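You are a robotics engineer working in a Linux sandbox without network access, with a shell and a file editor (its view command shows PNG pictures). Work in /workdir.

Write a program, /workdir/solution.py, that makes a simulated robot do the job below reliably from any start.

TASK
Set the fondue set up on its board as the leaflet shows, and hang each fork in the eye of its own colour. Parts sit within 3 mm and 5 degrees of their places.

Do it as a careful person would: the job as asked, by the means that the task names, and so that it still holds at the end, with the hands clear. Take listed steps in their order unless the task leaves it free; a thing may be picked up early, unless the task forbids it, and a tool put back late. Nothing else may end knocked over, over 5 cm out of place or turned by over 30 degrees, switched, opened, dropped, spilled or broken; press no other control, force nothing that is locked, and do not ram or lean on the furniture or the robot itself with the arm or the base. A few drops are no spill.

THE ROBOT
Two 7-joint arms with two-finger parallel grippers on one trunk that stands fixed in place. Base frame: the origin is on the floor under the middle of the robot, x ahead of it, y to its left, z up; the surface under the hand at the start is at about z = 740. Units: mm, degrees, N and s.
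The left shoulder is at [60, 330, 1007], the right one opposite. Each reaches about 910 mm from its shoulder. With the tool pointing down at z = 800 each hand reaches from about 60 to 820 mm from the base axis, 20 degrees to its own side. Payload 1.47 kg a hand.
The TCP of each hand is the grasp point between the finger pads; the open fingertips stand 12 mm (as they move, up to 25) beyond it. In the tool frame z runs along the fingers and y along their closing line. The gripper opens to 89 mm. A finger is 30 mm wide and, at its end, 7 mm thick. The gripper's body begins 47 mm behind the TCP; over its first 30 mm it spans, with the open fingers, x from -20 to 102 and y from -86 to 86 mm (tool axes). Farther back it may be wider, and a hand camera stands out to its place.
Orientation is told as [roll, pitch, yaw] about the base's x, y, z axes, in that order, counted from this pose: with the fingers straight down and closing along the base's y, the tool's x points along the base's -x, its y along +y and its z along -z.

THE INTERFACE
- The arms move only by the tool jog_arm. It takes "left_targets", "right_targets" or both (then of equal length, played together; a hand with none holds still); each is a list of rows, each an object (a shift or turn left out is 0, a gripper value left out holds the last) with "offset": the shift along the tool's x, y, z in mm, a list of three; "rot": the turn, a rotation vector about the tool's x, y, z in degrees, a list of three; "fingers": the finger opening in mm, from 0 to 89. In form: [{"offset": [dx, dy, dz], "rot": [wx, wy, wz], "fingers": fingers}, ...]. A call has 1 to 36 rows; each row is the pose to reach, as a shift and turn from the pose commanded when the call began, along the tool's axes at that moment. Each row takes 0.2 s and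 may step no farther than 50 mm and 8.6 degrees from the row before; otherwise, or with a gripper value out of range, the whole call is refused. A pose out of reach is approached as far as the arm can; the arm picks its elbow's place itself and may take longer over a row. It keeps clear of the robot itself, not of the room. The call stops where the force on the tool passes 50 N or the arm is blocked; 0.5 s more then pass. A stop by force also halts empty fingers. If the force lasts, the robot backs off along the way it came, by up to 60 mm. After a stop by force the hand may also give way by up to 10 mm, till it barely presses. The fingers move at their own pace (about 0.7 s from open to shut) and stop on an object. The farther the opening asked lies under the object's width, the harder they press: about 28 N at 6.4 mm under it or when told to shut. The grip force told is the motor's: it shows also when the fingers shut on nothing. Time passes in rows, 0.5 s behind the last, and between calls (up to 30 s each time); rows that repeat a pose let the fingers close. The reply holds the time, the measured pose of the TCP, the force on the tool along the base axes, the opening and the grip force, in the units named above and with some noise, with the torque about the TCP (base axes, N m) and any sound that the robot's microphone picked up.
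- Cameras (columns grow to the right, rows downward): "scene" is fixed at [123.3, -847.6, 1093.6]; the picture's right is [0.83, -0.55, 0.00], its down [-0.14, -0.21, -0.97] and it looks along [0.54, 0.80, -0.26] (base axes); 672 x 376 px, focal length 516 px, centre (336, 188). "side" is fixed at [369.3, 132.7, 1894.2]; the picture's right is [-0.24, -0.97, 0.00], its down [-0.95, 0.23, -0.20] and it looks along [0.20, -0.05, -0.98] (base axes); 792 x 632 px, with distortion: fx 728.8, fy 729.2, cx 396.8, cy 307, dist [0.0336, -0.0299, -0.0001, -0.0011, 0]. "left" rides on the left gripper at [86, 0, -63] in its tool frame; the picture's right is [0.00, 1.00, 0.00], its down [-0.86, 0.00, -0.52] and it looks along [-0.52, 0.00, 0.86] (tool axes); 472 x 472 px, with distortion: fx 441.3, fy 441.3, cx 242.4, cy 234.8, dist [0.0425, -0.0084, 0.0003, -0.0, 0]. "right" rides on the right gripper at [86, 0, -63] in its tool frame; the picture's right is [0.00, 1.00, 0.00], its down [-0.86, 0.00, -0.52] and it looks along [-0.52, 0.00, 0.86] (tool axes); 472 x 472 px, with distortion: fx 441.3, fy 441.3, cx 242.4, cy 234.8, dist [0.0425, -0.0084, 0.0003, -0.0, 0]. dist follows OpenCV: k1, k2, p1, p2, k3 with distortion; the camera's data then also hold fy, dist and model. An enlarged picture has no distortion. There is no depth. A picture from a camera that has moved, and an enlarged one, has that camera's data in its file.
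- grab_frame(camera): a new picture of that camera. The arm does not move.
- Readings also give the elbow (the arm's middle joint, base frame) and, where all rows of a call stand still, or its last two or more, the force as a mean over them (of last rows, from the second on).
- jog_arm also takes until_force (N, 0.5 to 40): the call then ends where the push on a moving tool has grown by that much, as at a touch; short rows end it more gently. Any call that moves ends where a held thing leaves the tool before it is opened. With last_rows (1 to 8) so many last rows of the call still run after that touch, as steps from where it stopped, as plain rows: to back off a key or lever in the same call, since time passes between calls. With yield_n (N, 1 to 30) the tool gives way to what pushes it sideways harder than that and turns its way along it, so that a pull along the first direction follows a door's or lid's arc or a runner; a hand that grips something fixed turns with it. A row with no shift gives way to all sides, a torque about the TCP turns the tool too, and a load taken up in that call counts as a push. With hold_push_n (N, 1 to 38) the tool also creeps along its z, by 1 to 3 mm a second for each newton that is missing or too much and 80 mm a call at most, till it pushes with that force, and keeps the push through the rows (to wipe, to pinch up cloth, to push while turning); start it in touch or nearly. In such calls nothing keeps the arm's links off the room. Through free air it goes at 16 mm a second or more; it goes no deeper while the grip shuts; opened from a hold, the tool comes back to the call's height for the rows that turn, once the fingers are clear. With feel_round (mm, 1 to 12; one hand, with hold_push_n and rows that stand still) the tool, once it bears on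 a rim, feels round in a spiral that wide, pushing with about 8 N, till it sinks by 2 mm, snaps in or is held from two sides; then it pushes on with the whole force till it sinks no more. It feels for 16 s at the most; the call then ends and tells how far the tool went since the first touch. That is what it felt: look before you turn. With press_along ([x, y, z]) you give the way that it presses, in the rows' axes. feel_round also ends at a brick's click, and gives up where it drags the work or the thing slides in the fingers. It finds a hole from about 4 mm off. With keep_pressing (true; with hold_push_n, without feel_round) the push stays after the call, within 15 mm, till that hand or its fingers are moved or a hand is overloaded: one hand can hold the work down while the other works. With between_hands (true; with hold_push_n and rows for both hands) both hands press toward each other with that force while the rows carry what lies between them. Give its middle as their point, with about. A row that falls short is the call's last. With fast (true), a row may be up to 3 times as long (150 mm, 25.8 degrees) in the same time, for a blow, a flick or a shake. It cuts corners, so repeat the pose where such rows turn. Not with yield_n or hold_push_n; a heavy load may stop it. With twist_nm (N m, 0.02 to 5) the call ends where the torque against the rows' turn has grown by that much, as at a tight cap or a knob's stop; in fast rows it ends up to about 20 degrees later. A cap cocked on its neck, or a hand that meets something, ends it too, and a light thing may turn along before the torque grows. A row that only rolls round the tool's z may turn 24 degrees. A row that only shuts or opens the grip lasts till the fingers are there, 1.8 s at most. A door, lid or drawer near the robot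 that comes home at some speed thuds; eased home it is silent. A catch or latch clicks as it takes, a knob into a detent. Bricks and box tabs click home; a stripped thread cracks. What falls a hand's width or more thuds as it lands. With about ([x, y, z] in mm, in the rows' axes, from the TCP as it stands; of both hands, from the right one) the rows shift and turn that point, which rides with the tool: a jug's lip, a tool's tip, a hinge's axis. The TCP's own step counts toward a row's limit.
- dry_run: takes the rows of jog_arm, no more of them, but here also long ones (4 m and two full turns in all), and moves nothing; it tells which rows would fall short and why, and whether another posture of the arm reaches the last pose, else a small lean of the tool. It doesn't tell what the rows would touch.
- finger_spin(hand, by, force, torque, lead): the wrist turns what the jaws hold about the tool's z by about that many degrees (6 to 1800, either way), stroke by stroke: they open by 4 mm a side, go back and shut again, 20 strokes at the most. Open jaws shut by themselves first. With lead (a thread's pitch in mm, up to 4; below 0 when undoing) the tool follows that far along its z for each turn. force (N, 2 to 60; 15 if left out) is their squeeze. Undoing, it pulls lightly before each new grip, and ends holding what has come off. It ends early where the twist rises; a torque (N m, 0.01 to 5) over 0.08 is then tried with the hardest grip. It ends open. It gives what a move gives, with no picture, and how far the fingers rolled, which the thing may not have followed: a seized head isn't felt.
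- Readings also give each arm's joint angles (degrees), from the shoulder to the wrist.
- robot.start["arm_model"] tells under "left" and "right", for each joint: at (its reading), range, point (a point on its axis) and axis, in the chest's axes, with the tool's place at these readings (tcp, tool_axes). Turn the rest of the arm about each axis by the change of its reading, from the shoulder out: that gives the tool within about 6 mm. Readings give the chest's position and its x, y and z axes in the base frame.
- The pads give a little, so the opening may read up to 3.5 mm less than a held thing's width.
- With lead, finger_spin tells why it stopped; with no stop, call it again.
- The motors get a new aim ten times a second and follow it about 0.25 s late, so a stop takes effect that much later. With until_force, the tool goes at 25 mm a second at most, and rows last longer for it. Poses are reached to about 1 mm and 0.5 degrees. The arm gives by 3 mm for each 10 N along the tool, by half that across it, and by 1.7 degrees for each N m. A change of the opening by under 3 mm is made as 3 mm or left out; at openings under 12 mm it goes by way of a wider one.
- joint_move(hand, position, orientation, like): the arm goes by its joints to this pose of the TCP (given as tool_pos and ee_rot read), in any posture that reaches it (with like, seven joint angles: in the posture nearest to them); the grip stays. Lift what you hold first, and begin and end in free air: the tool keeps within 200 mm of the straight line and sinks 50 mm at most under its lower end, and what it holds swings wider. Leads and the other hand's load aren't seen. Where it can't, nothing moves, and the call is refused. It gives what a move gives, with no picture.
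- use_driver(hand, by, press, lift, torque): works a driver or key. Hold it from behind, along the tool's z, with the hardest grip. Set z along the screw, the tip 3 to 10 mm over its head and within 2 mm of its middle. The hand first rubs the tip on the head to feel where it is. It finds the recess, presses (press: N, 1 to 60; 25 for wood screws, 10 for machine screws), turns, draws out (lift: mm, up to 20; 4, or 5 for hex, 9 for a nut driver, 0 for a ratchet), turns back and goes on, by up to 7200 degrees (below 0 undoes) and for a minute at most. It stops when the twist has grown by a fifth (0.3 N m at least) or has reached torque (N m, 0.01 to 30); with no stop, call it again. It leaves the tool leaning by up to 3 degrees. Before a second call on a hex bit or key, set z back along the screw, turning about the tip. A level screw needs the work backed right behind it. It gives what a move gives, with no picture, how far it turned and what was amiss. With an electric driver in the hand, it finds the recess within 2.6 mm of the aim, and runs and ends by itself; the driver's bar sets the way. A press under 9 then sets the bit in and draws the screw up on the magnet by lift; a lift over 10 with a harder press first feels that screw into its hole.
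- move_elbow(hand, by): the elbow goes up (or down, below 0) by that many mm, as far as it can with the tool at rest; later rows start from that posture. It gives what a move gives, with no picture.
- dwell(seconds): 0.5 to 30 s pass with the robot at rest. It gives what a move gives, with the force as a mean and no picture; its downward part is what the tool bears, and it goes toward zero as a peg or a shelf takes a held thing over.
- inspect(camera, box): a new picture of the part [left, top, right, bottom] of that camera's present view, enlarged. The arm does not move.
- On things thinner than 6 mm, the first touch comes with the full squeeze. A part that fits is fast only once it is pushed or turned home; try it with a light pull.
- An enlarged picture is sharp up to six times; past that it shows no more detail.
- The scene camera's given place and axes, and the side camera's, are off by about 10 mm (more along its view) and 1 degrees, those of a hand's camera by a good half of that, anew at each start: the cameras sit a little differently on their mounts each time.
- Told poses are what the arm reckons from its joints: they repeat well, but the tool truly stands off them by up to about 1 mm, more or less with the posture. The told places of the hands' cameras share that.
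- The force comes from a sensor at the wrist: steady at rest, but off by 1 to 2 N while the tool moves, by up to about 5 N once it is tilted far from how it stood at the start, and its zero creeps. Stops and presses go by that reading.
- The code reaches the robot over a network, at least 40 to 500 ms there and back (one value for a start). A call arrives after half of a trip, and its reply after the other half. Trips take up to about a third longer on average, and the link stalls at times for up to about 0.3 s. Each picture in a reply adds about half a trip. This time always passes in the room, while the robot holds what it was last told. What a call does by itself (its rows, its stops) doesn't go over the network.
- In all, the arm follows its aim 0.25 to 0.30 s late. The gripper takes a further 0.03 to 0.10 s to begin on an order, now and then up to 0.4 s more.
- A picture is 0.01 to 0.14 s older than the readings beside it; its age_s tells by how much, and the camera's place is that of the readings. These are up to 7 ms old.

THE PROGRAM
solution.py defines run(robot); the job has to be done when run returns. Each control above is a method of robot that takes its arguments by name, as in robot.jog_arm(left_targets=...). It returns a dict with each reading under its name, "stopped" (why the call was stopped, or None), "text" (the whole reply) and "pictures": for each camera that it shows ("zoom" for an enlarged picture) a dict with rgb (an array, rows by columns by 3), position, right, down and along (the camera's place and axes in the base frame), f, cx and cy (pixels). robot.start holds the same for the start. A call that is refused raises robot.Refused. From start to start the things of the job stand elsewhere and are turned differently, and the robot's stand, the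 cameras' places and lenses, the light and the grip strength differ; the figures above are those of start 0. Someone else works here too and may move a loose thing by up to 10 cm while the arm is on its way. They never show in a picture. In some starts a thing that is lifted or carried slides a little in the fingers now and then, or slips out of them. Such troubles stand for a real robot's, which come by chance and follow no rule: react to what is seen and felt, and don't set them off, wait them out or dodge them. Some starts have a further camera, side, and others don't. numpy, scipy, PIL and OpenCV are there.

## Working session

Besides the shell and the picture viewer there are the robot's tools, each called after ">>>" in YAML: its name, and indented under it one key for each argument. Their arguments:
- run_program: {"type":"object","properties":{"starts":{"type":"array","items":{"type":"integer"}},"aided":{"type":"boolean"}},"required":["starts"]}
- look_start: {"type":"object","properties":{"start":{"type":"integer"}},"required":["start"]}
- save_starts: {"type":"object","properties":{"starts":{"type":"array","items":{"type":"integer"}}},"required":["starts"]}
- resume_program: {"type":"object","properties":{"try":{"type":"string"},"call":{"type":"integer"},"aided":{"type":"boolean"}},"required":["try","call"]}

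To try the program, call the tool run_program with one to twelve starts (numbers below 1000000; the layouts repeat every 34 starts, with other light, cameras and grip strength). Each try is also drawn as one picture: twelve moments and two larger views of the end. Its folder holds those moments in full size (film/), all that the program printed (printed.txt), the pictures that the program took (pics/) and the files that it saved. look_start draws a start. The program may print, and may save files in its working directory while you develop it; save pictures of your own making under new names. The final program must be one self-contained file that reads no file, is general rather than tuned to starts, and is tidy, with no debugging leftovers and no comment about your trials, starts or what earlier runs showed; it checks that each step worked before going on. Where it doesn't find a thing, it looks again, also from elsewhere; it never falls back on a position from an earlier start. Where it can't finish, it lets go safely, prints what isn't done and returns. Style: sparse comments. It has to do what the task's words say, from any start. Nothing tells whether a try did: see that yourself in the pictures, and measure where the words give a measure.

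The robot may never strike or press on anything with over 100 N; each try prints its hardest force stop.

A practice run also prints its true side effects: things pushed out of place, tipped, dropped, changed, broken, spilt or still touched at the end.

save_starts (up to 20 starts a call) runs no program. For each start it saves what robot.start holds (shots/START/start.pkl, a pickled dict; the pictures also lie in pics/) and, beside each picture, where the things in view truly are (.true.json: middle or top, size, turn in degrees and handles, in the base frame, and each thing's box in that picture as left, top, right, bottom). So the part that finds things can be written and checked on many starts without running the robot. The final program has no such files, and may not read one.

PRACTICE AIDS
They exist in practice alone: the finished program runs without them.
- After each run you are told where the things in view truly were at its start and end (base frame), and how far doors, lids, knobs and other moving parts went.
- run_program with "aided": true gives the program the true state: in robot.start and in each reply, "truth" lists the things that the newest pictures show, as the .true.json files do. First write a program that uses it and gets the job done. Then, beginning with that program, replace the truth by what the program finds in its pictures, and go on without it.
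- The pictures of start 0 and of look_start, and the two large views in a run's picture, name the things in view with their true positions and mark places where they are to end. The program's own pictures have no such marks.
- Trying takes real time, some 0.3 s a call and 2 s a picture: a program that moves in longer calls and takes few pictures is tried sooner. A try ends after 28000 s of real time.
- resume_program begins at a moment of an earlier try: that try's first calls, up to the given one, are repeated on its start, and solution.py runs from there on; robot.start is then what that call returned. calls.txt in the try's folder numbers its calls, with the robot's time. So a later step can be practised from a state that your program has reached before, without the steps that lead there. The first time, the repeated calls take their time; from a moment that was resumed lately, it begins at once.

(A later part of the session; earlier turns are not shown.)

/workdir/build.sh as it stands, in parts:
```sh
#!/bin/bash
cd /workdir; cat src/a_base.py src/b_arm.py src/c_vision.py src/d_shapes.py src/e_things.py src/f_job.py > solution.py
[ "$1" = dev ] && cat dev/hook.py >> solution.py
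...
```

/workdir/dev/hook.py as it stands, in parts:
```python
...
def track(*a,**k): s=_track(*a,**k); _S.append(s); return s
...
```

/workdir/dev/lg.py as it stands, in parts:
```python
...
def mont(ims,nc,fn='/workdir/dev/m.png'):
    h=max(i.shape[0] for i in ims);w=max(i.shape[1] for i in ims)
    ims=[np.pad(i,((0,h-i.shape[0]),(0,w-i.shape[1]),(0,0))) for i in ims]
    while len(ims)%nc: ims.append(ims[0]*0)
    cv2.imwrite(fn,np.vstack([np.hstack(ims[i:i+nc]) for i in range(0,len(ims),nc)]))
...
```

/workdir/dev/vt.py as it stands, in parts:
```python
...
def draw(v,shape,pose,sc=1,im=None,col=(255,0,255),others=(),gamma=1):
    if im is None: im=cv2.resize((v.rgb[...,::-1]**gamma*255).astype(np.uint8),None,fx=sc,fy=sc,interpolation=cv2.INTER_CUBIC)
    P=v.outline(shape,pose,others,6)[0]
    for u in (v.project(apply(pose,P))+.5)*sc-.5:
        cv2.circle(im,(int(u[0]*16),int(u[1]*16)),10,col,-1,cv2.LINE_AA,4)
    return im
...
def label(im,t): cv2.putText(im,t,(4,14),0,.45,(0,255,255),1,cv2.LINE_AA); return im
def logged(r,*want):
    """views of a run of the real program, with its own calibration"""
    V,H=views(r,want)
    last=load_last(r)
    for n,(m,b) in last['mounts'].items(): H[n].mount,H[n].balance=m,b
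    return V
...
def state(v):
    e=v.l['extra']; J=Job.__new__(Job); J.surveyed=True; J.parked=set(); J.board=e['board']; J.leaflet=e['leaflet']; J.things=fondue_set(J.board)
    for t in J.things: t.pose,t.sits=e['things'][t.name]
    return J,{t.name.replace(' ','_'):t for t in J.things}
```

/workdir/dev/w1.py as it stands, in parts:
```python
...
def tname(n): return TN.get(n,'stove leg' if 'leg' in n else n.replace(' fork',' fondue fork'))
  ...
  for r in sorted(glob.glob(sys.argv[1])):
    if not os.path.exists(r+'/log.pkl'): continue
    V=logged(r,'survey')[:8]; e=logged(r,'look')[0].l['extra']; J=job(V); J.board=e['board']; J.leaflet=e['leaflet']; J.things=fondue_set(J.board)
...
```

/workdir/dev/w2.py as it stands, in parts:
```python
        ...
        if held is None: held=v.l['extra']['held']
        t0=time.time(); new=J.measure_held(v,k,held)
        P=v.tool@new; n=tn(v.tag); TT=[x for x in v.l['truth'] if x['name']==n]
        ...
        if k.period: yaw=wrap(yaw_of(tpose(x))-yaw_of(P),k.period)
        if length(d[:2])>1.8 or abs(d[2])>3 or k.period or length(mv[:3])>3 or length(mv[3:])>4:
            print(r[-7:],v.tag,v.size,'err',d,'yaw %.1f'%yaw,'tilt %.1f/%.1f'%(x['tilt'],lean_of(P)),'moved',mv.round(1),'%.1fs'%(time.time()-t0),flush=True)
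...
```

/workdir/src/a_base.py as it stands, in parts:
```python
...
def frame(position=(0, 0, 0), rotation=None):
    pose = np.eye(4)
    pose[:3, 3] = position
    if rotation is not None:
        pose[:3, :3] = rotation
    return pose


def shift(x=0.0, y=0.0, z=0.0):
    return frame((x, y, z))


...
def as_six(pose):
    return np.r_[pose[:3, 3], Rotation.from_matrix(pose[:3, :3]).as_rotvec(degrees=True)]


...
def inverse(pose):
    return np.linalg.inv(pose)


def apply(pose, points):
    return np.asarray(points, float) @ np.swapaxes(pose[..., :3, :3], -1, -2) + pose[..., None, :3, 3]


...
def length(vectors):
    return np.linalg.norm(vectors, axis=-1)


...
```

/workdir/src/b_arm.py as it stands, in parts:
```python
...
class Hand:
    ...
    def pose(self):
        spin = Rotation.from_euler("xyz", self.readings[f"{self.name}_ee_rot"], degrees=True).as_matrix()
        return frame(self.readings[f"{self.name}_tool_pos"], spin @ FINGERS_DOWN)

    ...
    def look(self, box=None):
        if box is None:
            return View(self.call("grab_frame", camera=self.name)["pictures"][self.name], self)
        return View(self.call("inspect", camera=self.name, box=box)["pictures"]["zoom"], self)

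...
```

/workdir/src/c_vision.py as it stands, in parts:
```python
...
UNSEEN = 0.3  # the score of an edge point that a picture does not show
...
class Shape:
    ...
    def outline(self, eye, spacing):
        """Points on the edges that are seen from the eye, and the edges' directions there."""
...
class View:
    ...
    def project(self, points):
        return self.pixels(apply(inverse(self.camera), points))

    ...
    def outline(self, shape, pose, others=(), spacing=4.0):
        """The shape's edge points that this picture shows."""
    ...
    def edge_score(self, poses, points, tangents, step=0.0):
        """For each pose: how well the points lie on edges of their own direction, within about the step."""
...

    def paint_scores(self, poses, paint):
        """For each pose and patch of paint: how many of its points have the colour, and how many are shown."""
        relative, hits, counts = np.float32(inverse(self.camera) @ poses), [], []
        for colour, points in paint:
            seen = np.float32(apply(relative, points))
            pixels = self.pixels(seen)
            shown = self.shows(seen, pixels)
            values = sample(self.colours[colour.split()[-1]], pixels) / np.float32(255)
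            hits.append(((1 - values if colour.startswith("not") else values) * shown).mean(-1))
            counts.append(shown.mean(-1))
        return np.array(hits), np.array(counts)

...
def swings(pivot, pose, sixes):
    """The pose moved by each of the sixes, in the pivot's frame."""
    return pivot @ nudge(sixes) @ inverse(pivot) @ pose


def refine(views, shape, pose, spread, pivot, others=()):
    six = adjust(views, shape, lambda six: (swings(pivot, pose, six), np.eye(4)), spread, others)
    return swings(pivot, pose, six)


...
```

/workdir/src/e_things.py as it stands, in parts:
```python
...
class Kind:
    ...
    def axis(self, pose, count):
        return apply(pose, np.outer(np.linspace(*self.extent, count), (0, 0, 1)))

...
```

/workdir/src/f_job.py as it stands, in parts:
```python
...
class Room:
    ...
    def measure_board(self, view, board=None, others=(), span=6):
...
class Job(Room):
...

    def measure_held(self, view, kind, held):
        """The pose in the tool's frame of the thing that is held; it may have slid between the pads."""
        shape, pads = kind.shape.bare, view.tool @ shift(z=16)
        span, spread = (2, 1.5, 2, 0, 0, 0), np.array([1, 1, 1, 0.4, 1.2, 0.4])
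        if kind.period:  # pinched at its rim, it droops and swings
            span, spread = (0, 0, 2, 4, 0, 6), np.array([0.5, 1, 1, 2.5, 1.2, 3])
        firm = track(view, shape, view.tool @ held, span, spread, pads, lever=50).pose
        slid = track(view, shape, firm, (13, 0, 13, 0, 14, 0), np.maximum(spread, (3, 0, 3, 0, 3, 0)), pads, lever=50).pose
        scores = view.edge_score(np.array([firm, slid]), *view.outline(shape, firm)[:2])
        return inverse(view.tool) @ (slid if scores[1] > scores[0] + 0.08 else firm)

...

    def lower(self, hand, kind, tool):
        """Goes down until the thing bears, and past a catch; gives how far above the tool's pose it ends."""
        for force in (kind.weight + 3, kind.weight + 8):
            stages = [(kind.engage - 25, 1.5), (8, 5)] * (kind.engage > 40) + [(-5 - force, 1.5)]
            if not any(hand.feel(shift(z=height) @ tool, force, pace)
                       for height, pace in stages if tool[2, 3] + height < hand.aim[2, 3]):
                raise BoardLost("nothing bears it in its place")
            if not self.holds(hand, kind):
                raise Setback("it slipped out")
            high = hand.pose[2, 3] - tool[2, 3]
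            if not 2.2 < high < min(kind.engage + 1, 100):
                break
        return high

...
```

View /workdir/dev/m.png

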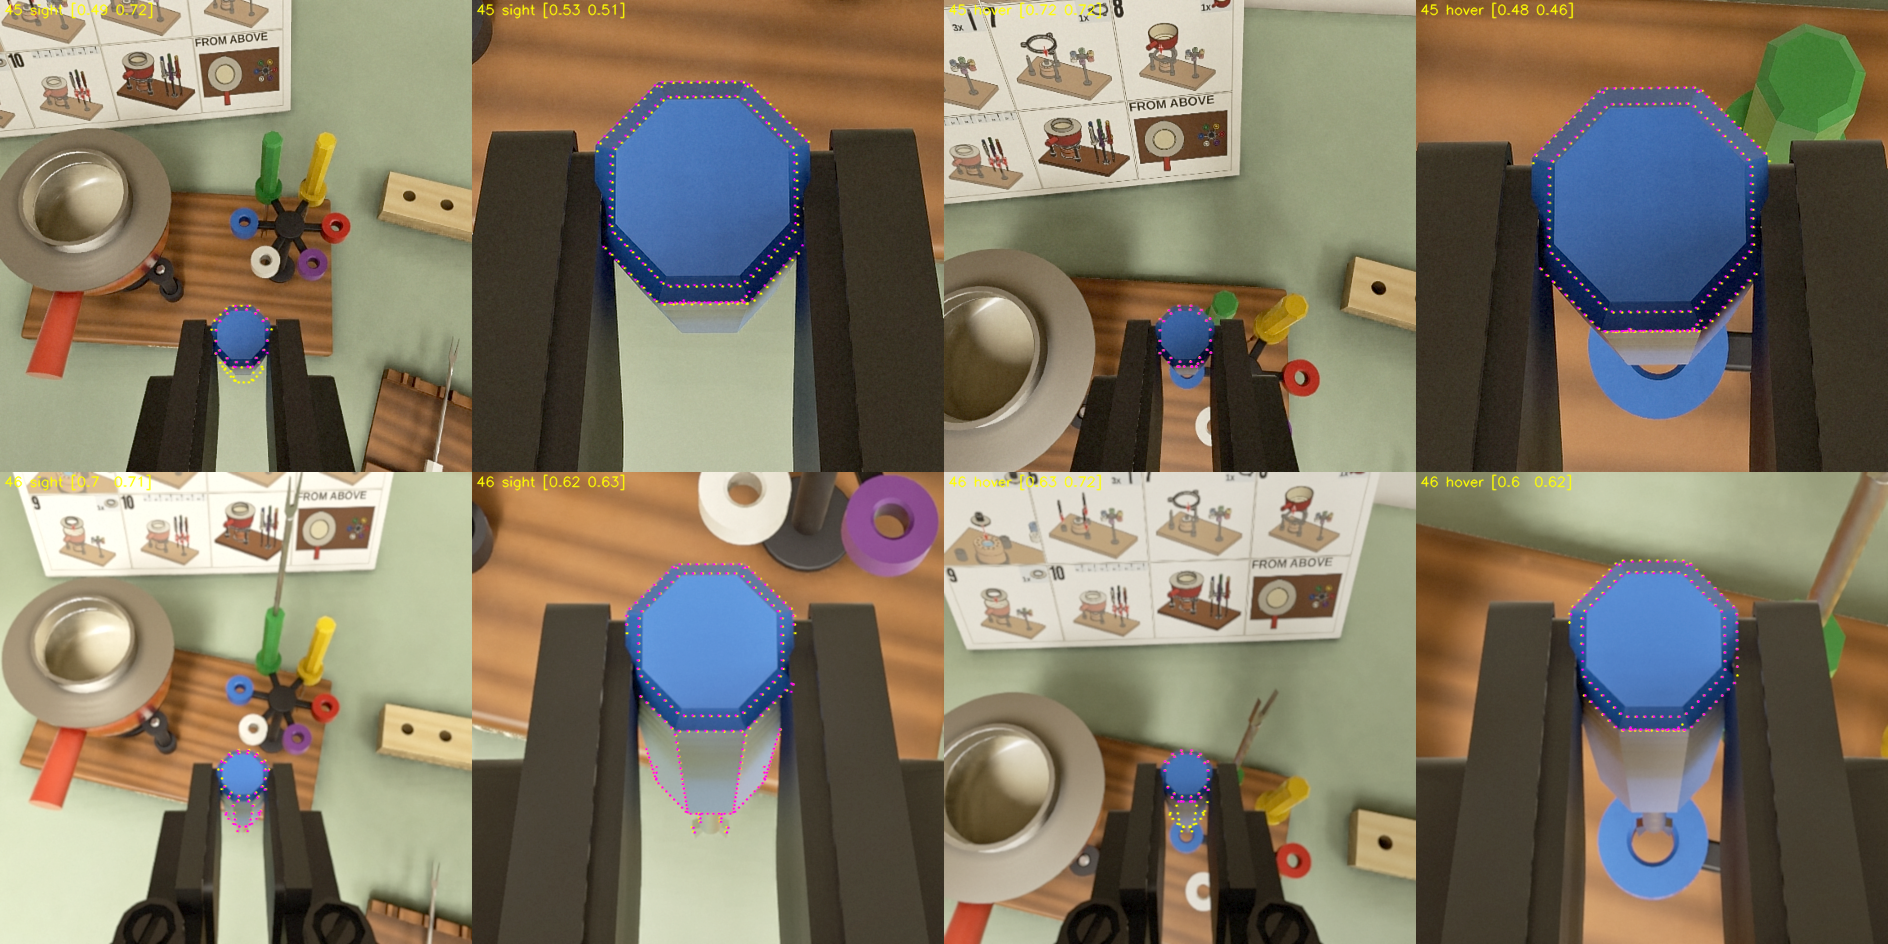

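```bash
cd /workdir/dev && cat > w4.py <<'E'
from w1 import *
def evidence(view, shape, pose, step=0):
    points, tangents, _ = view.outline(shape, pose)
    return len(points) * (view.edge_score(pose[None], points, tangents, step)[0] - UNSEEN), len(points)
for r in sorted(glob.glob(sys.argv[1])):
    if not os.path.exists(r+'/log.pkl'): continue
    V=logged(r,'_fork'); held=None
    for v in V:
        if v.tag.startswith('look'): held=None; continue
        if v.tag.split()[0] not in('sight','hover') : continue
        if held is None: held=v.l['extra']['held']
        if v.focus<500: continue
        J,T=state(v); t=T[v.tag.split()[1]]; k=t.kind; pads=v.tool@shift(z=16); shape=k.shape.bare
        t0=time.time()
        firm=track(v,shape,v.tool@held,(2,1.5,2,0,0,0),np.array([1,1,1,.4,1.2,.4]),pads,lever=50).pose
        piv=frame(apply(firm,[(0,0,34.5)])[0],v.tool[:3,:3]); A=np.arange(-14,14.1,.5)
        P=swings(piv,firm,np.outer(A,(0,0,0,0,1,0)))
        E=np.array([evidence(v,shape,p,.25) for p in P]); i=E[:,0].argmax()
        best=refine([v],shape,P[i],(1,1,1,.4,1,.4),piv)
        n=tname(t.name); TT=[x for x in v.l['truth'] if x['name']==n]
        er=lambda p:(np.array(TT[0]['centre'])-apply(p,[(0,0,-57.5)])[0])[:2] if TT else ''
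        print(r[-2:],v.tag,'best %.1f'%A[i],'firm %.0f/%d'%evidence(v,shape,firm),'best %.0f/%d'%evidence(v,shape,best),er(firm),er(best),' '.join('%.0f'%e for e in E[::4,0]),'%.1fs'%(time.time()-t0),flush=True)
E
export OMP_NUM_THREADS=1; (python w4.py '/workdir/runs/01[24]_start4[0-5]' > o1.txt 2>&1 &) ; python w4.py '/workdir/runs/014_start[45][6-91]' > o2.txt 2>&1; sleep 5; cat o1.txt o2.txt
```

```text
40 sight green_fork best 0.0 firm 116/297 best 116/297 [ 0.46 -0.75] [ 0.47 -0.76] -6 -2 3 10 11 13 37 123 55 33 31 21 13 24 25 0.3s
40 hover green_fork best 0.0 firm 102/295 best 103/297 [ 0.63 -0.06] [ 0.64 -0.07] -8 -10 -9 -14 -12 0 30 108 42 21 21 10 1 14 17 0.3s
40 sight yellow_fork best -5.0 firm 25/297 best 134/313 [-7.95 -0.23] [ 0.39 -0.11] -19 -4 14 41 86 73 49 30 27 23 26 28 25 23 19 0.3s
40 hover yellow_fork best -5.0 firm 21/263 best 115/281 [-7.96 -0.85] [ 0.81 -0.67] -10 -7 9 27 77 74 47 26 28 22 25 26 20 21 18 0.3s
40 sight blue_fork best 0.0 firm 114/300 best 115/302 [ 0.35 -0.25] [ 0.36 -0.25] -13 -9 5 9 11 20 42 123 62 29 27 20 10 20 22 0.2s
40 hover blue_fork best 0.0 firm 115/300 best 115/301 [ 0.27 -0.22] [ 0.28 -0.23] -4 -7 4 -4 5 14 38 121 54 30 28 22 9 14 19 0.2s
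40 sight red_fork best 0.0 firm 112/305 best 112/305 [-0.18 -0.82] [-0.17 -0.84] -16 -15 -14 -13 -7 10 41 116 51 33 33 24 15 24 23 0.3s
40 hover red_fork best 0.0 firm 120/299 best 120/299 [-0.19 -0.78] [-0.19 -0.79] -3 -2 3 6 8 15 49 126 66 39 41 32 21 28 29 0.2s
40 sight white_fork best 0.0 firm 95/282 best 94/282 [ 0.31 -0.81] [ 0.31 -0.81] -13 -22 -22 -18 -9 6 18 98 35 30 17 13 9 23 14 0.2s
40 hover white_fork best 0.0 firm 105/285 best 105/285 [-0.39 -0.17] [-0.4  -0.18] -11 -12 -21 -17 -9 21 28 107 35 27 11 8 5 19 11 0.2s
40 sight purple_fork best 0.0 firm 99/281 best 99/281   4 2 5 6 8 19 38 106 42 33 25 29 21 43 24 0.2s
40 hover purple_fork best 0.0 firm 112/286 best 112/286   2 5 1 4 -2 18 32 116 40 27 21 24 18 41 21 0.2s
43 sight green_fork best 0.0 firm 123/293 best 124/294 [0.26 0.51] [0.27 0.52] -5 8 3 7 8 21 47 131 61 46 31 19 15 24 20 0.2s
43 hover green_fork best 0.0 firm 118/295 best 118/295 [0.64 0.11] [0.64 0.12] 2 4 9 1 6 8 43 128 53 40 21 17 12 18 16 0.2s
43 sight yellow_fork best 0.0 firm 113/262 best 113/262 [ 1.14 -0.65] [ 1.17 -0.64] 11 14 24 35 43 57 79 120 72 46 36 33 14 16 14 0.3s
43 hover yellow_fork best 0.0 firm 121/269 best 121/269 [0.6  1.11] [0.63 1.12] -4 -0 1 10 18 31 62 126 78 54 34 30 17 21 13 0.3s
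43 sight blue_fork best 0.0 firm 105/313 best 105/313 [0.32 0.83] [0.33 0.83] 2 -3 -2 -6 8 11 24 110 36 33 24 22 20 30 26 0.2s
43 hover blue_fork best 0.0 firm 110/315 best 110/317 [0.72 0.18] [0.73 0.18] 3 0 2 4 11 14 37 115 46 39 28 23 20 30 26 0.3s
43 sight red_fork best 0.0 firm 3/371 best 2/373 [0.33 0.59] [0.48 0.59] -16 -18 -23 -26 -32 -31 -19 15 -2 -7 -3 -5 -0 -4 -7 0.3s
43 hover red_fork best 0.0 firm -0/371 best 0/370 [0.56 0.62] [0.83 0.59] -5 -7 -5 -17 -28 -28 -34 10 -6 -8 -5 -6 -0 -3 -4 0.3s
43 sight white_fork best 0.0 firm 73/312 best 72/312 [ 0.66 -0.06] [ 0.66 -0.06] -17 -25 -36 -33 -26 -5 9 74 21 8 0 9 4 2 -16 0.3s
43 hover white_fork best 0.0 firm 68/317 best 68/315 [1.35 0.01] [1.35 0.  ] -17 -25 -35 -30 -26 -15 -7 68 14 4 -2 3 -1 -3 -20 0.3s
43 sight purple_fork best 0.0 firm 113/283 best 112/282   10 5 10 14 17 31 41 120 52 38 29 25 21 40 27 0.2s
43 hover purple_fork best 0.0 firm 107/279 best 106/278   1 2 5 6 0 12 33 112 46 34 22 16 13 27 19 0.2s
44 sight green_fork best 0.0 firm 87/306 best 87/306 [0.8  0.52] [0.81 0.51] -23 -26 -42 -29 -36 -20 -1 88 8 12 -1 11 10 7 6 0.3s
44 hover green_fork best 0.0 firm 90/309 best 89/309 [0.21 0.45] [0.21 0.44] -30 -40 -44 -3 -21 -18 -4 90 11 9 -12 -3 -5 -7 -8 0.3s
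44 sight yellow_fork best 0.0 firm 118/296 best 118/296 [ 1.58 -1.14] [ 1.58 -1.14] -16 -13 -8 -4 7 22 54 119 57 26 3 13 5 1 4 0.3s
44 hover yellow_fork best 0.0 firm 123/296 best 123/296 [ 0.8  -0.09] [ 0.8  -0.09] 8 -5 -9 -9 -5 9 47 125 62 29 9 12 6 2 4 0.2s
44 sight blue_fork best 0.0 firm 101/286 best 102/286 [0.78 0.01] [0.77 0.01] -36 -33 -28 -13 -6 5 35 103 45 14 3 10 2 2 5 0.3s
44 hover blue_fork best 0.0 firm 106/287 best 105/287 [0.91 0.65] [0.9  0.65] 3 -8 -14 -26 -28 -10 38 108 53 15 3 7 -3 -1 1 0.3s
44 sight red_fork best 0.0 firm 113/260 best 113/260 [1.22 0.29] [1.19 0.28] -19 -9 -2 9 23 39 63 113 78 52 24 6 3 0 -11 0.3s
44 hover red_fork best 0.0 firm 120/258 best 120/258 [0.81 0.34] [0.81 0.34] -25 -20 -22 -8 8 24 61 125 79 53 21 1 -2 -10 -14 0.3s
44 sight white_fork best 0.0 firm 93/281 best 93/279 [0.17 0.81] [0.16 0.81] -38 -38 -36 -33 -28 -15 11 86 17 -2 -0 -16 -16 -14 -7 0.2s
44 hover white_fork best 0.0 firm 99/280 best 99/280 [0.71 0.36] [0.71 0.36] -35 -16 -22 -28 -37 -14 16 93 22 -0 -0 -14 -9 -7 2 0.3s
44 sight purple_fork best 0.0 firm 111/267 best 111/267   -17 -15 -11 -5 -3 12 43 113 55 18 4 5 -3 0 4 0.3s
44 hover purple_fork best 0.0 firm 110/267 best 111/267   0 -5 -14 -12 -12 13 41 111 51 20 3 3 -6 -3 2 0.3s
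45 sight green_fork best 0.0 firm 131/313 best 131/313 [ 0.12 -0.44] [ 0.11 -0.43] -7 1 -11 -8 2 14 30 130 45 25 16 3 16 21 14 0.3s
45 hover green_fork best 0.0 firm 131/313 best 131/313 [-0.01 -0.17] [-0.01 -0.16] -12 -14 27 14 10 10 30 131 51 24 13 0 17 24 14 0.3s
45 sight yellow_fork best 0.0 firm 117/308 best 117/308 [ 0.24 -0.31] [ 0.24 -0.31] -21 -18 -22 -15 -3 11 24 116 41 23 21 3 16 25 12 0.3s
45 hover yellow_fork best 0.0 firm 39/299 best 43/297 [ 0.37 -0.51] [ 0.42 -0.56] -2 -8 14 -4 -10 -25 -20 49 -5 -14 2 -16 -7 6 2 0.3s
45 sight blue_fork best 2.0 firm -1/324 best 82/300 [ 4.13 -0.12] [ 0.74 -0.6 ] 17 8 0 -12 -11 -4 5 12 88 37 38 34 30 34 4 0.3s
45 hover blue_fork best 2.0 firm -6/355 best 83/329 [2.78 0.24] [-0.27 -0.36] 7 6 1 -4 -10 -19 19 6 85 29 23 15 8 -2 -31 0.3s
45 sight red_fork best 0.0 firm 105/328 best 106/328 [ 0.35 -0.41] [ 0.35 -0.41] -4 -14 -20 -15 -10 2 17 110 23 22 18 21 14 11 10 0.3s
45 hover red_fork best 0.0 firm 104/324 best 104/324 [-0.24 -0.62] [-0.24 -0.62] 0 -8 -7 7 1 21 27 105 35 33 24 29 19 13 11 0.3s
45 sight white_fork best 0.0 firm 82/303 best 82/303 [ 0.23 -0.36] [ 0.22 -0.35] -13 -25 -32 -26 -17 -2 10 78 26 13 -2 1 6 5 2 0.3s
45 hover white_fork best 0.0 firm 89/299 best 88/299 [ 0.12 -0.66] [ 0.11 -0.65] -13 -23 -32 0 -8 1 11 86 24 13 -3 3 6 3 0 0.3s
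45 sight purple_fork best 10.5 firm -64/292 best -35/192   -42 -51 -55 -62 -67 -77 -70 -62 -59 -45 -36 -36 -35 -41 -72 0.3s
45 hover purple_fork best -3.0 firm -20/119 best -20/120   -27 -30 -29 -26 -23 -21 -21 -22 -22 -23 -22 -21 -21 -21 -68 0.3s
45 hover purple_fork best 0.5 firm -19/117 best -19/117   -25 -30 -29 -26 -23 -21 -20 -20 -21 -21 -21 -21 -21 -23 -70 0.3s
45 hover purple_fork best 0.5 firm -20/117 best -20/117   -27 -31 -30 -27 -24 -22 -21 -21 -22 -22 -21 -21 -22 -22 -70 0.3s
45 hover purple_fork best 0.5 firm -20/117 best -20/117   -27 -31 -30 -27 -23 -21 -21 -21 -22 -22 -21 -21 -22 -24 -70 0.3s
45 sight purple_fork best 0.0 firm 73/304 best 77/304   -13 -21 -22 -27 -27 -21 -6 81 35 24 37 33 30 27 8 0.3s
45 hover purple_fork best 0.0 firm 63/306 best 64/306   -11 -20 -22 -29 -18 -10 4 70 29 18 32 29 25 23 -3 0.3s
46 sight green_fork best 0.0 firm 50/294 best 51/297 [1.63 0.81] [1.67 0.79] -51 -41 -28 -29 -27 -16 2 50 12 -8 -16 -17 -23 -23 -13 0.3s
46 hover green_fork best 0.0 firm 41/294 best 40/293 [1.1  0.63] [1.14 0.62] -32 -44 -45 -50 -46 -39 -13 39 -4 -15 -21 -17 -24 -23 -13 0.3s
46 sight yellow_fork best 0.0 firm 120/288 best 121/290 [0.28 1.15] [0.29 1.15] -8 -3 4 8 6 24 53 123 64 36 23 29 19 12 25 0.3s
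46 hover yellow_fork best 0.0 firm 107/295 best 107/295 [1.52 0.83] [1.51 0.83] 11 -5 -5 -13 -12 -0 37 113 50 29 22 27 20 12 21 0.3s
46 sight blue_fork best 0.0 firm 104/319 best 104/319 [ 0.75 -0.19] [ 0.75 -0.18] 0 -9 -5 -1 1 10 18 109 33 32 33 56 39 39 40 0.3s
46 hover blue_fork best 0.0 firm 108/325 best 108/327 [-0.01  0.51] [-0.01  0.52] -7 -15 -11 40 18 21 30 114 34 37 27 49 33 32 33 0.3s
46 sight red_fork best 0.0 firm 111/264 best 112/265 [0.48 0.72] [0.47 0.74] -14 -7 -3 11 22 41 70 115 78 56 31 19 14 7 -3 0.3s
46 hover red_fork best 0.0 firm 117/267 best 118/267 [1.26 0.3 ] [1.22 0.31] -19 -10 -11 1 19 31 60 122 78 60 30 10 6 1 -10 0.2s
46 sight white_fork best 0.0 firm 83/278 best 83/278 [1.07 0.52] [1.07 0.54] -24 -21 -22 -23 -22 -15 9 83 17 10 7 -2 1 7 16 0.2s
46 sight purple_fork best 0.0 firm 111/278 best 111/278   -1 -2 -3 1 6 15 41 116 43 28 23 15 17 30 38 0.2s
46 hover purple_fork best 0.0 firm 114/279 best 114/280   6 23 3 7 -7 -1 39 119 48 28 21 13 16 29 38 0.2s
47 sight green_fork best 0.0 firm 107/287 best 108/288 [ 0.96 -0.24] [ 0.96 -0.24] -19 -19 -18 -10 -17 -8 19 111 33 26 24 26 21 33 31 0.2s
47 hover green_fork best 0.0 firm 116/290 best 115/288 [ 0.13 -0.37] [ 0.12 -0.36] -8 -4 -7 -2 -11 6 29 123 40 20 16 16 13 30 26 0.2s
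47 sight yellow_fork best 0.0 firm 111/270 best 111/270 [0.69 0.79] [0.69 0.81] -7 -5 -1 3 7 19 37 115 53 33 23 15 16 15 13 0.2s
47 hover yellow_fork best 0.0 firm 105/272 best 106/272 [0.88 0.32] [0.88 0.34] -9 -7 -11 -12 -4 15 36 110 51 28 26 20 20 22 18 0.3s
47 sight blue_fork best 0.0 firm 100/261 best 100/261 [0.35 0.96] [0.38 0.96] -12 -12 -5 0 9 21 39 102 57 28 9 -3 -3 -4 -3 0.3s
47 hover blue_fork best 0.0 firm 102/262 best 103/263 [0.36 0.43] [0.36 0.44] 1 -1 5 15 36 44 50 108 61 36 15 6 8 5 5 0.3s
47 sight red_fork best 0.0 firm 105/264 best 104/264 [0.99 0.34] [1.02 0.35] -1 1 5 16 26 37 54 108 71 37 21 8 3 2 0 0.3s
47 hover red_fork best 0.0 firm 102/266 best 104/267 [0.9  0.71] [0.9  0.72] 9 2 2 10 22 31 47 107 58 35 24 14 11 9 8 0.3s
47 sight white_fork best 0.0 firm 28/296 best 46/293 [ 1.42 -0.24] [ 1.34 -0.26] -19 -27 -37 -42 -47 -45 -28 31 -25 -27 -14 -16 -13 -2 -1 0.3s
47 hover white_fork best 0.5 firm 71/291 best 97/287 [1.18 0.07] [0.38 0.24] -18 -19 -20 -21 -17 -2 17 71 24 13 14 10 7 16 15 0.3s
47 sight purple_fork best 0.0 firm 103/258 best 103/258   12 18 10 12 16 21 33 107 39 31 23 24 21 25 34 0.3s
47 hover purple_fork best 0.0 firm 99/262 best 99/261   7 9 12 5 4 14 36 103 39 27 18 20 17 20 32 0.3s
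48 sight green_fork best 0.0 firm 126/296 best 125/296 [ 0.37 -0.11] [ 0.37 -0.1 ] -15 -6 -7 0 6 18 40 128 52 32 26 14 11 9 5 0.3s
48 hover green_fork best 0.0 firm 123/296 best 123/296 [-0.24  0.32] [-0.24  0.33] -4 -3 4 -2 5 13 40 127 50 35 28 12 11 7 1 0.3s
48 sight yellow_fork best 0.0 firm 132/311 best 132/311 [-0.23 -0.21] [-0.23 -0.21] -41 -33 -25 -16 -14 -4 32 132 42 27 19 10 5 12 12 0.3s
48 hover yellow_fork best 0.0 firm 134/310 best 133/310 [-0.07 -0.92] [-0.07 -0.92] -23 -23 -20 -19 -11 3 38 135 44 28 15 11 3 9 9 0.3s
48 sight blue_fork best 0.0 firm 122/306 best 121/305 [-0.36 -0.72] [-0.35 -0.71] -29 -25 -19 -1 8 10 37 125 41 26 16 4 -1 9 5 0.3s
48 hover blue_fork best 0.0 firm 117/302 best 118/304 [ 0.25 -0.32] [ 0.26 -0.32] -28 -18 -26 -17 -14 1 42 118 43 27 21 6 -2 8 3 0.3s
48 sight red_fork best 0.0 firm 111/293 best 112/293 [0.16 0.26] [0.16 0.26] -16 -19 -11 -0 7 18 36 112 51 37 31 13 13 11 5 0.3s
48 hover red_fork best 0.0 firm 126/295 best 125/294 [ 0.37 -0.22] [ 0.36 -0.22] -1 -10 5 6 16 25 51 127 58 41 38 21 22 17 10 0.3s
48 sight white_fork best 0.0 firm 98/297 best 97/296 [-0.44 -1.05] [-0.44 -1.05] -26 -28 -31 -31 -26 -7 15 90 27 18 12 13 5 14 7 0.3s
48 hover white_fork best 0.0 firm 104/297 best 104/299 [ 0.06 -0.26] [ 0.06 -0.27] -29 -29 -25 -34 -29 -14 11 100 26 17 13 3 -4 4 -1 0.3s
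48 sight purple_fork best 0.0 firm 125/293 best 125/293   -8 -11 -7 1 11 22 40 130 43 26 20 8 8 4 25 0.3s
48 hover purple_fork best 0.0 firm 126/292 best 126/292   -11 -4 -7 9 7 20 41 128 44 29 20 4 6 3 21 0.3s
49 sight green_fork best 0.0 firm 116/304 best 116/304 [ 1.03 -2.09] [ 1.08 -2.12] -10 1 3 4 5 7 42 122 56 34 34 25 21 25 26 0.2s
49 hover green_fork best 0.0 firm 117/303 best 117/303 [ 0.93 -1.51] [ 0.95 -1.52] 8 8 15 5 13 16 55 125 62 39 31 20 17 21 17 0.3s
49 sight yellow_fork best 0.0 firm 118/302 best 118/302 [ 0.77 -1.49] [ 0.78 -1.52] -9 1 2 4 7 10 42 123 56 35 35 22 20 24 23 0.2s
49 hover yellow_fork best 0.0 firm 118/301 best 119/301 [ 0.65 -1.86] [ 0.68 -1.89] 1 -0 7 0 8 18 52 125 59 36 37 24 20 26 24 0.2s
49 sight blue_fork best 0.0 firm 113/302 best 113/302 [ 1.13 -2.03] [ 1.16 -2.01] -4 1 6 11 13 19 45 119 54 44 41 27 26 33 28 0.2s
49 hover blue_fork best 0.0 firm 115/300 best 116/300 [ 0.2  -1.74] [ 0.21 -1.73] 3 3 11 6 16 24 52 122 58 44 40 24 22 27 23 0.2s
49 hover blue_fork best 0.0 firm 119/301 best 119/301 [ 0.95 -2.03] [ 0.95 -2.  ] -1 3 6 11 17 24 58 125 65 45 42 24 20 26 23 0.2s
49 sight red_fork best 0.0 firm 97/300 best 98/301 [ 0.14 -1.97] [ 0.16 -1.98] -8 -2 6 12 17 26 41 101 51 38 40 29 25 31 25 0.2s
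49 hover red_fork best 0.0 firm 121/300 best 121/302 [-0.41 -1.16] [-0.39 -1.17] 7 12 19 14 18 26 59 127 65 43 38 26 24 28 25 0.2s
49 sight white_fork best 0.0 firm 96/292 best 95/293 [ 1.33 -2.69] [ 1.35 -2.71] -13 -16 -16 -12 -4 9 25 99 30 33 22 15 23 18 15 0.2s
49 hover white_fork best 0.0 firm 95/292 best 95/292 [ 0.44 -1.66] [ 0.45 -1.68] -17 -14 -17 -21 -14 4 28 98 32 29 13 2 7 4 1 0.2s
49 sight purple_fork best 0.0 firm 105/290 best 103/291   4 3 6 10 13 20 33 110 39 39 25 22 33 27 27 0.2s
49 hover purple_fork best 0.0 firm 100/290 best 102/290   -4 3 -1 -1 -9 9 23 106 42 32 18 14 21 19 20 0.3s
51 sight green_fork best 0.0 firm 118/284 best 117/284 [1.15 0.01] [1.15 0.  ] -27 -26 -20 -8 1 6 36 120 43 20 15 4 1 9 25 0.3s
51 hover green_fork best 0.0 firm 114/289 best 113/288 [0.03 0.36] [0.03 0.36] -24 -17 0 -4 -17 -8 26 116 48 15 13 1 -1 6 21 0.3s
51 sight yellow_fork best 0.0 firm 113/302 best 114/303 [-0.19  0.87] [-0.18  0.87] -15 -25 -26 -21 -11 3 19 117 31 30 16 21 36 20 19 0.3s
51 hover yellow_fork best 0.0 firm 91/302 best 91/303 [0.56 0.91] [0.56 0.91] -10 -29 -23 4 6 -3 9 93 26 30 15 21 38 22 21 0.3s
51 sight blue_fork best 0.0 firm 54/300 best 55/302 [ 1.3  -0.39] [ 1.32 -0.38] -60 -55 -51 -47 -44 -33 -3 52 -3 -12 -16 -25 -25 -11 -12 0.3s
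51 hover blue_fork best 0.0 firm 51/303 best 51/303 [ 0.6  -0.01] [ 0.6 -0. ] -57 -19 -35 -36 -45 -35 -17 48 -5 -11 -8 -24 -23 -10 -13 0.3s
51 sight red_fork best 0.0 firm 103/288 best 104/290 [ 0.99 -0.13] [ 0.99 -0.11] -25 -20 -16 -13 -10 -2 31 104 40 18 16 8 6 22 23 0.2s
51 hover red_fork best 0.0 firm 122/283 best 122/283 [-0.01  0.05] [-0.03  0.06] -10 19 13 9 -0 12 40 125 60 26 23 15 9 23 28 0.2s
51 sight purple_fork best 0.0 firm 5/278 best 4/282   -64 -64 -62 -60 -55 -49 -45 6 -41 -41 -44 -46 -56 -35 -45 0.3s
51 hover purple_fork best 0.0 firm 8/309 best 7/311   -54 -52 -57 -59 -63 -63 -58 11 -33 -36 -40 -45 -58 -36 -44 0.3s
```

```bash
cd /workdir && python - <<'E'
p='src/f_job.py'; s=open(p).read()
a=s.index("    def measure_held("); b=s.index("    def lower(")
s=s[:a]+'''    def measure_held(self, view, kind, held, guess=None):
        """The pose in the tool's frame of the thing that is held; it may have slid between the pads."""
        shape, pads = kind.shape.bare, view.tool @ shift(z=16)
        span, spread = (2, 1.5, 2, 0, 0, 0), np.array([1, 1, 1, 0.4, 1.2, 0.4])
        if kind.period:  # pinched at its rim, it droops and swings
            span, spread = (0, 0, 2, 4, 0, 6), np.array([0.5, 1, 1, 2.5, 1.2, 3])
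        firm = track(view, shape, view.tool @ held, span, spread, pads, lever=50).pose
        slid, spread = firm if guess is None else view.tool @ guess, np.maximum(spread, (3, 0, 3, 0, 3, 0))
        slid = track(view, shape, slid, (13, 0, 13, 0, 14, 0), spread, pads, lever=50).pose
        if kind.rod:  # its near end fills the view, but only the far end shows how it leans
            end = frame(kind.axis(slid, 2)[1], view.tool[:3, :3])
            leans = swings(end, slid, np.outer(np.arange(-18, 18, 0.5), (0, 0, 0, 0, 1, 0)))
            slid = refine([view], shape, max(leans, key=lambda pose: view.evidence(shape, pose)), spread, end)
        doubt = 0.07 * len(view.outline(shape, firm)[0])
        return inverse(view.tool) @ (slid if view.evidence(shape, slid) > view.evidence(shape, firm) + doubt else firm)

    def sight(self, hand, thing, held, board=None):
        """Measures the held thing and the board with one look."""
        kind, view = thing.kind, hand.look()
        close, seen = view, self.measure_held(view, kind, held)
        if kind.hangs:
            ends = view.project(kind.axis(view.tool @ seen, 2))
            half = np.ptp(ends, axis=0).max() / 2 + 44
            middle = np.clip(ends.mean(0) - (0, 8), half, view.size - half)
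            close = hand.look(np.r_[middle - half, middle + half].astype(int).tolist())
            seen = self.measure_held(close, kind, held, seen)
        others = [(kind.shape, view.tool @ seen)]
        if board is None:
            return seen, self.measure_board(view, others=others)
        return seen, self.measure_board(close, board, others, 0)

'''+s[b:]
open(p,'w').write(s)
p='src/c_vision.py'; s=open(p).read()
s=s.replace('''    def paint_scores(self''','''    def evidence(self, shape, pose):
        """How many edge points bear out the pose, less those that gainsay it; what it hides counts nothing."""
        points, tangents, _ = self.outline(shape, pose)
        return len(points) * (self.edge_score(pose[None], points, tangents, 0.25)[0] - UNSEEN)

    def paint_scores(self''',1)
open(p,'w').write(s)
p='dev/w2.py'; s=open(p).read()
s=s.replace("t0=time.time(); new=J.measure_held(v,k,held)","""t0=time.time()
        if k.hangs and v.focus<500:
            guess=J.measure_held(v,k,held); mv=as_six(inverse(held)@guess)
            if length(mv[:3])>3 or length(mv[3:])>3: print('   rough',r[-2:],v.tag,mv.round(1))
            continue
        new=J.measure_held(v,k,held,guess if k.hangs else None)""")
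s=s.replace("length(d[:2])>1.8 or abs(d[2])>3 or k.period or","length(d[:2])>2.3 or abs(d[2])>2.5 or abs(yaw)>1.5 or")
open(p,'w').write(s)
E
cd dev; export OMP_NUM_THREADS=1; (python w2.py '/workdir/runs/01[24]_start4[0-5]' > o1.txt 2>&1 &) ; python w2.py '/workdir/runs/014_start[45][6-91]' > o2.txt 2>&1; sleep 8; cat o1.txt o2.txt
```

```text
start40 sight pot [472. 472.] err [ 1.89  0.35 -4.37] yaw 0.3 tilt 1.0/2.7 moved [ 1.9  1.7 -2.7  2.  -2.   0.1] 0.2s
start40 hover pot [472. 472.] err [-3.76  1.76  7.71] yaw 0.3 tilt 4.0/3.2 moved [ -7.1   0.1 -10.4  -0.3   2.7  -0.3] 0.2s
   rough 40 sight yellow_fork [ 4.7 -0.1  3.  -0.1 -5.2 -0. ]
start40 sight yellow_fork [472. 472.] err [ 0.43  0.07 -8.26] yaw 0.0 tilt 6.0/3.1 moved [ 6.6 -0.  10.4  0.  -3.2 -0.1] 0.4s
start40 hover yellow_fork [472. 472.] err [ 1.62 -0.46 -8.78] yaw 0.0 tilt 0.0/1.9 moved [-0.  -0.  -0.1 -0.  -0.  -0.1] 0.4s
   rough 43 hover red_fork [-10.6   0.1  -2.1  -0.1  17.1   0.1]
start44 sight pot [472. 472.] err [ 0.07  1.67 -1.46] yaw -1.1 tilt 1.0/0.4 moved [ 1.5 -2.3  1.3 -0.3  0.5 -2.1] 0.2s
start45 sight pot [472. 472.] err [ 0.77 -0.12 -0.36] yaw 0.8 tilt 3.0/3.0 moved [ 3.   3.4  4.   2.7  1.7 -4.1] 0.2s
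   rough 45 sight purple_fork [-14.1   0.5   4.7   0.   10.1   0. ]
   rough 45 hover purple_fork [ 1.6 -0.4 -7.3  0.2 -2.9 -0. ]
start46 sight green_fork [472. 472.] err [  1.63   0.81 112.98] yaw 0.0 tilt 180.0/0.3 moved [ 0.2 -0.4  0.7 -0.3  0.1  0.1] 0.4s
start46 hover green_fork [472. 472.] err [  1.14   0.62 113.39] yaw 0.0 tilt 180.0/0.1 moved [ 0.   0.   0.1 -0.   0.   0.1] 0.4s
start47 sight stove_ring [472. 472.] err [ 0.57  0.15 -1.76] yaw 0.3 tilt 0.0/0.7 moved [ 1.8  2.4  1.9 -0.4 -0.4  2.8] 0.3s
start47 sight pot [472. 472.] err [0.28 2.68 0.05] yaw -2.9 tilt 3.0/3.6 moved [-1.2 -0.9 -3.5 -2.8  2.2 -0.9] 0.2s
start47 hover pot [472. 472.] err [ 0.49  2.21 -0.59] yaw -3.4 tilt 0.0/0.0 moved [-0.3  0.1 -0.   0.   0.1  0. ] 0.2s
start48 sight pot [472. 472.] err [0.61 0.99 4.2 ] yaw -0.7 tilt 3.0/2.2 moved [ 4.8 -7.1 -2.1  1.  -1.8 -6.1] 0.2s
start48 hover pot [472. 472.] err [0.53 0.75 3.96] yaw -1.3 tilt 1.0/1.6 moved [ 0.2 -0.6  0.5 -0.4 -0.2  0.1] 0.2s
start48 sight pot [472. 472.] err [0.49 0.43 2.57] yaw 0.1 tilt 1.0/1.0 moved [ 2.8 -0.3 -1.2  0.8  0.4 -3.6] 0.2s
start48 hover pot [472. 472.] err [0.98 0.47 2.98] yaw 0.3 tilt 0.0/0.3 moved [ 0.1 -0.1 -0.4 -0.1  0.  -0.2] 0.2s
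start49 sight leg_3 [472. 472.] err [ 1.49 -1.88 -0.92] yaw 0.0 tilt 0.0/0.3 moved [-0.6  0.2  0.3  0.  -0.3  0. ] 0.2s
start49 hover leg_3 [472. 472.] err [ 1.6  -1.9  -0.68] yaw 0.0 tilt 0.0/0.4 moved [ 0.2  0.1  0.1  0.  -0.2 -0. ] 0.2s
start49 sight stove_ring [472. 472.] err [ 1.5  -0.55 -1.24] yaw -0.4 tilt 0.0/1.2 moved [-3.6 -2.9  0.7  0.7  1.  -4.6] 0.3s
start49 hover stove_ring [472. 472.] err [ 2.18 -1.54 -0.51] yaw 0.4 tilt 0.0/2.2 moved [-0.2  0.  -0.5  0.4  0.5 -0.1] 0.3s
start49 sight pot [472. 472.] err [ 0.94 -0.51  0.46] yaw 1.7 tilt 3.0/3.1 moved [ 2.7  3.4  2.6  2.4  2.  -4.5] 0.2s
start49 hover pot [472. 472.] err [-0.11 -0.62  0.49] yaw 1.6 tilt 2.0/1.8 moved [-0.3 -0.1  0.   0.   0.2  0.1] 0.2s
start49 sight green_fork [472. 472.] err [ 1.03 -2.09 -0.7 ] yaw 0.0 tilt 0.0/0.3 moved [ 0.9 -0.8  0.7 -0.2 -0.  -0.2] 0.4s
start49 sight blue_fork [472. 472.] err [ 1.13 -2.03  0.7 ] yaw 0.0 tilt 0.0/0.4 moved [ 1.3 -0.9  0.6  0.  -0.1 -0.1] 0.4s
start49 sight white_fork [472. 472.] err [ 1.33 -2.69 -0.09] yaw 0.0 tilt 0.0/0.2 moved [ 0.9 -0.8  1.1 -0.3 -0.1 -0.2] 0.4s
start51 sight pot [472. 472.] err [-0.09  0.94 -0.45] yaw -1.9 tilt 1.0/1.4 moved [-1.2 -2.   1.1 -1.4 -0.2 -1.4] 0.2s
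start51 hover pot [472. 472.] err [-0.4   1.37  0.81] yaw -2.1 tilt 0.0/0.1 moved [-0.1 -0.1 -0.2 -0.   0.1 -0. ] 0.3s
start51 sight blue_fork [472. 472.] err [  1.3   -0.39 113.66] yaw 0.0 tilt 180.0/0.3 moved [ 0.2 -0.   0.4  0.1  0.1  0.1] 0.4s
start51 hover blue_fork [472. 472.] err [  0.6   -0.01 113.66] yaw 0.0 tilt 180.0/0.2 moved [0.  0.  0.  0.  0.  0.1] 0.4s
```

```bash
cd /workdir/dev && cat > w3.py <<'E'
from w1 import *
ims=[]
for r,tag,sel in (('012_start43','red_fork',(0,1,2,3)),('014_start51','purple_fork',(0,1)),('012_start40','pot',(-2,-1)),('014_start48','pot',(0,1)),('014_start47','pot',(0,1))):
    V=logged('/workdir/runs/'+r,'sight '+tag,'hover '+tag); V=[V[i] for i in sel]; held=V[0].l['extra']['held']
    for i,v in enumerate(V):
        J,T=state(v); k=T[tag].kind; old=held; new=J.measure_held(v,k,held)
        if tag=='pot': held=new
        im=draw(v,k.shape,v.tool@old,1,col=(0,255,255),gamma=.7); im=draw(v,k.shape,v.tool@new,1,im)
        if tag=='pot':
            x=[x for x in v.l['truth'] if x['name']=='fondue pot'][0]; print(x)
        ims.append(label(im,'%s %s %.0f %.0f'%(r[-2:],v.tag[:5],v.evidence(k.shape,v.tool@old),v.evidence(k.shape,v.tool@new))))
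mont(ims,4)
E
python w3.py
```

```text
{'name': 'fondue pot', 'centre': [650.0, 159.0, 947.0], 'size': [132.0, 192.0, 69.0], 'yaw': -91.0, 'tilt': 1, 'foot_top_z': [910.0, 984.0]}
{'name': 'fondue pot', 'centre': [647.0, 160.0, 885.0], 'size': [132.0, 192.0, 69.0], 'yaw': -91.0, 'tilt': 4, 'foot_top_z': [844.0, 926.0]}
{'name': 'fondue pot', 'centre': [606.0, 123.0, 957.0], 'size': [132.0, 192.0, 69.0], 'yaw': -99.0, 'tilt': 3, 'foot_top_z': [917.0, 997.0]}
{'name': 'fondue pot', 'centre': [609.0, 116.0, 887.0], 'size': [132.0, 192.0, 69.0], 'yaw': -98.0, 'tilt': 1, 'foot_top_z': [850.0, 924.0]}
{'name': 'fondue pot', 'centre': [629.0, 14.0, 949.0], 'size': [132.0, 192.0, 69.0], 'yaw': -94.0, 'tilt': 3, 'foot_top_z': [907.0, 990.0]}
{'name': 'fondue pot', 'centre': [629.0, 15.0, 883.0], 'size': [132.0, 192.0, 69.0], 'yaw': -95.0, 'tilt': 0, 'foot_top_z': [848.0, 918.0]}
```

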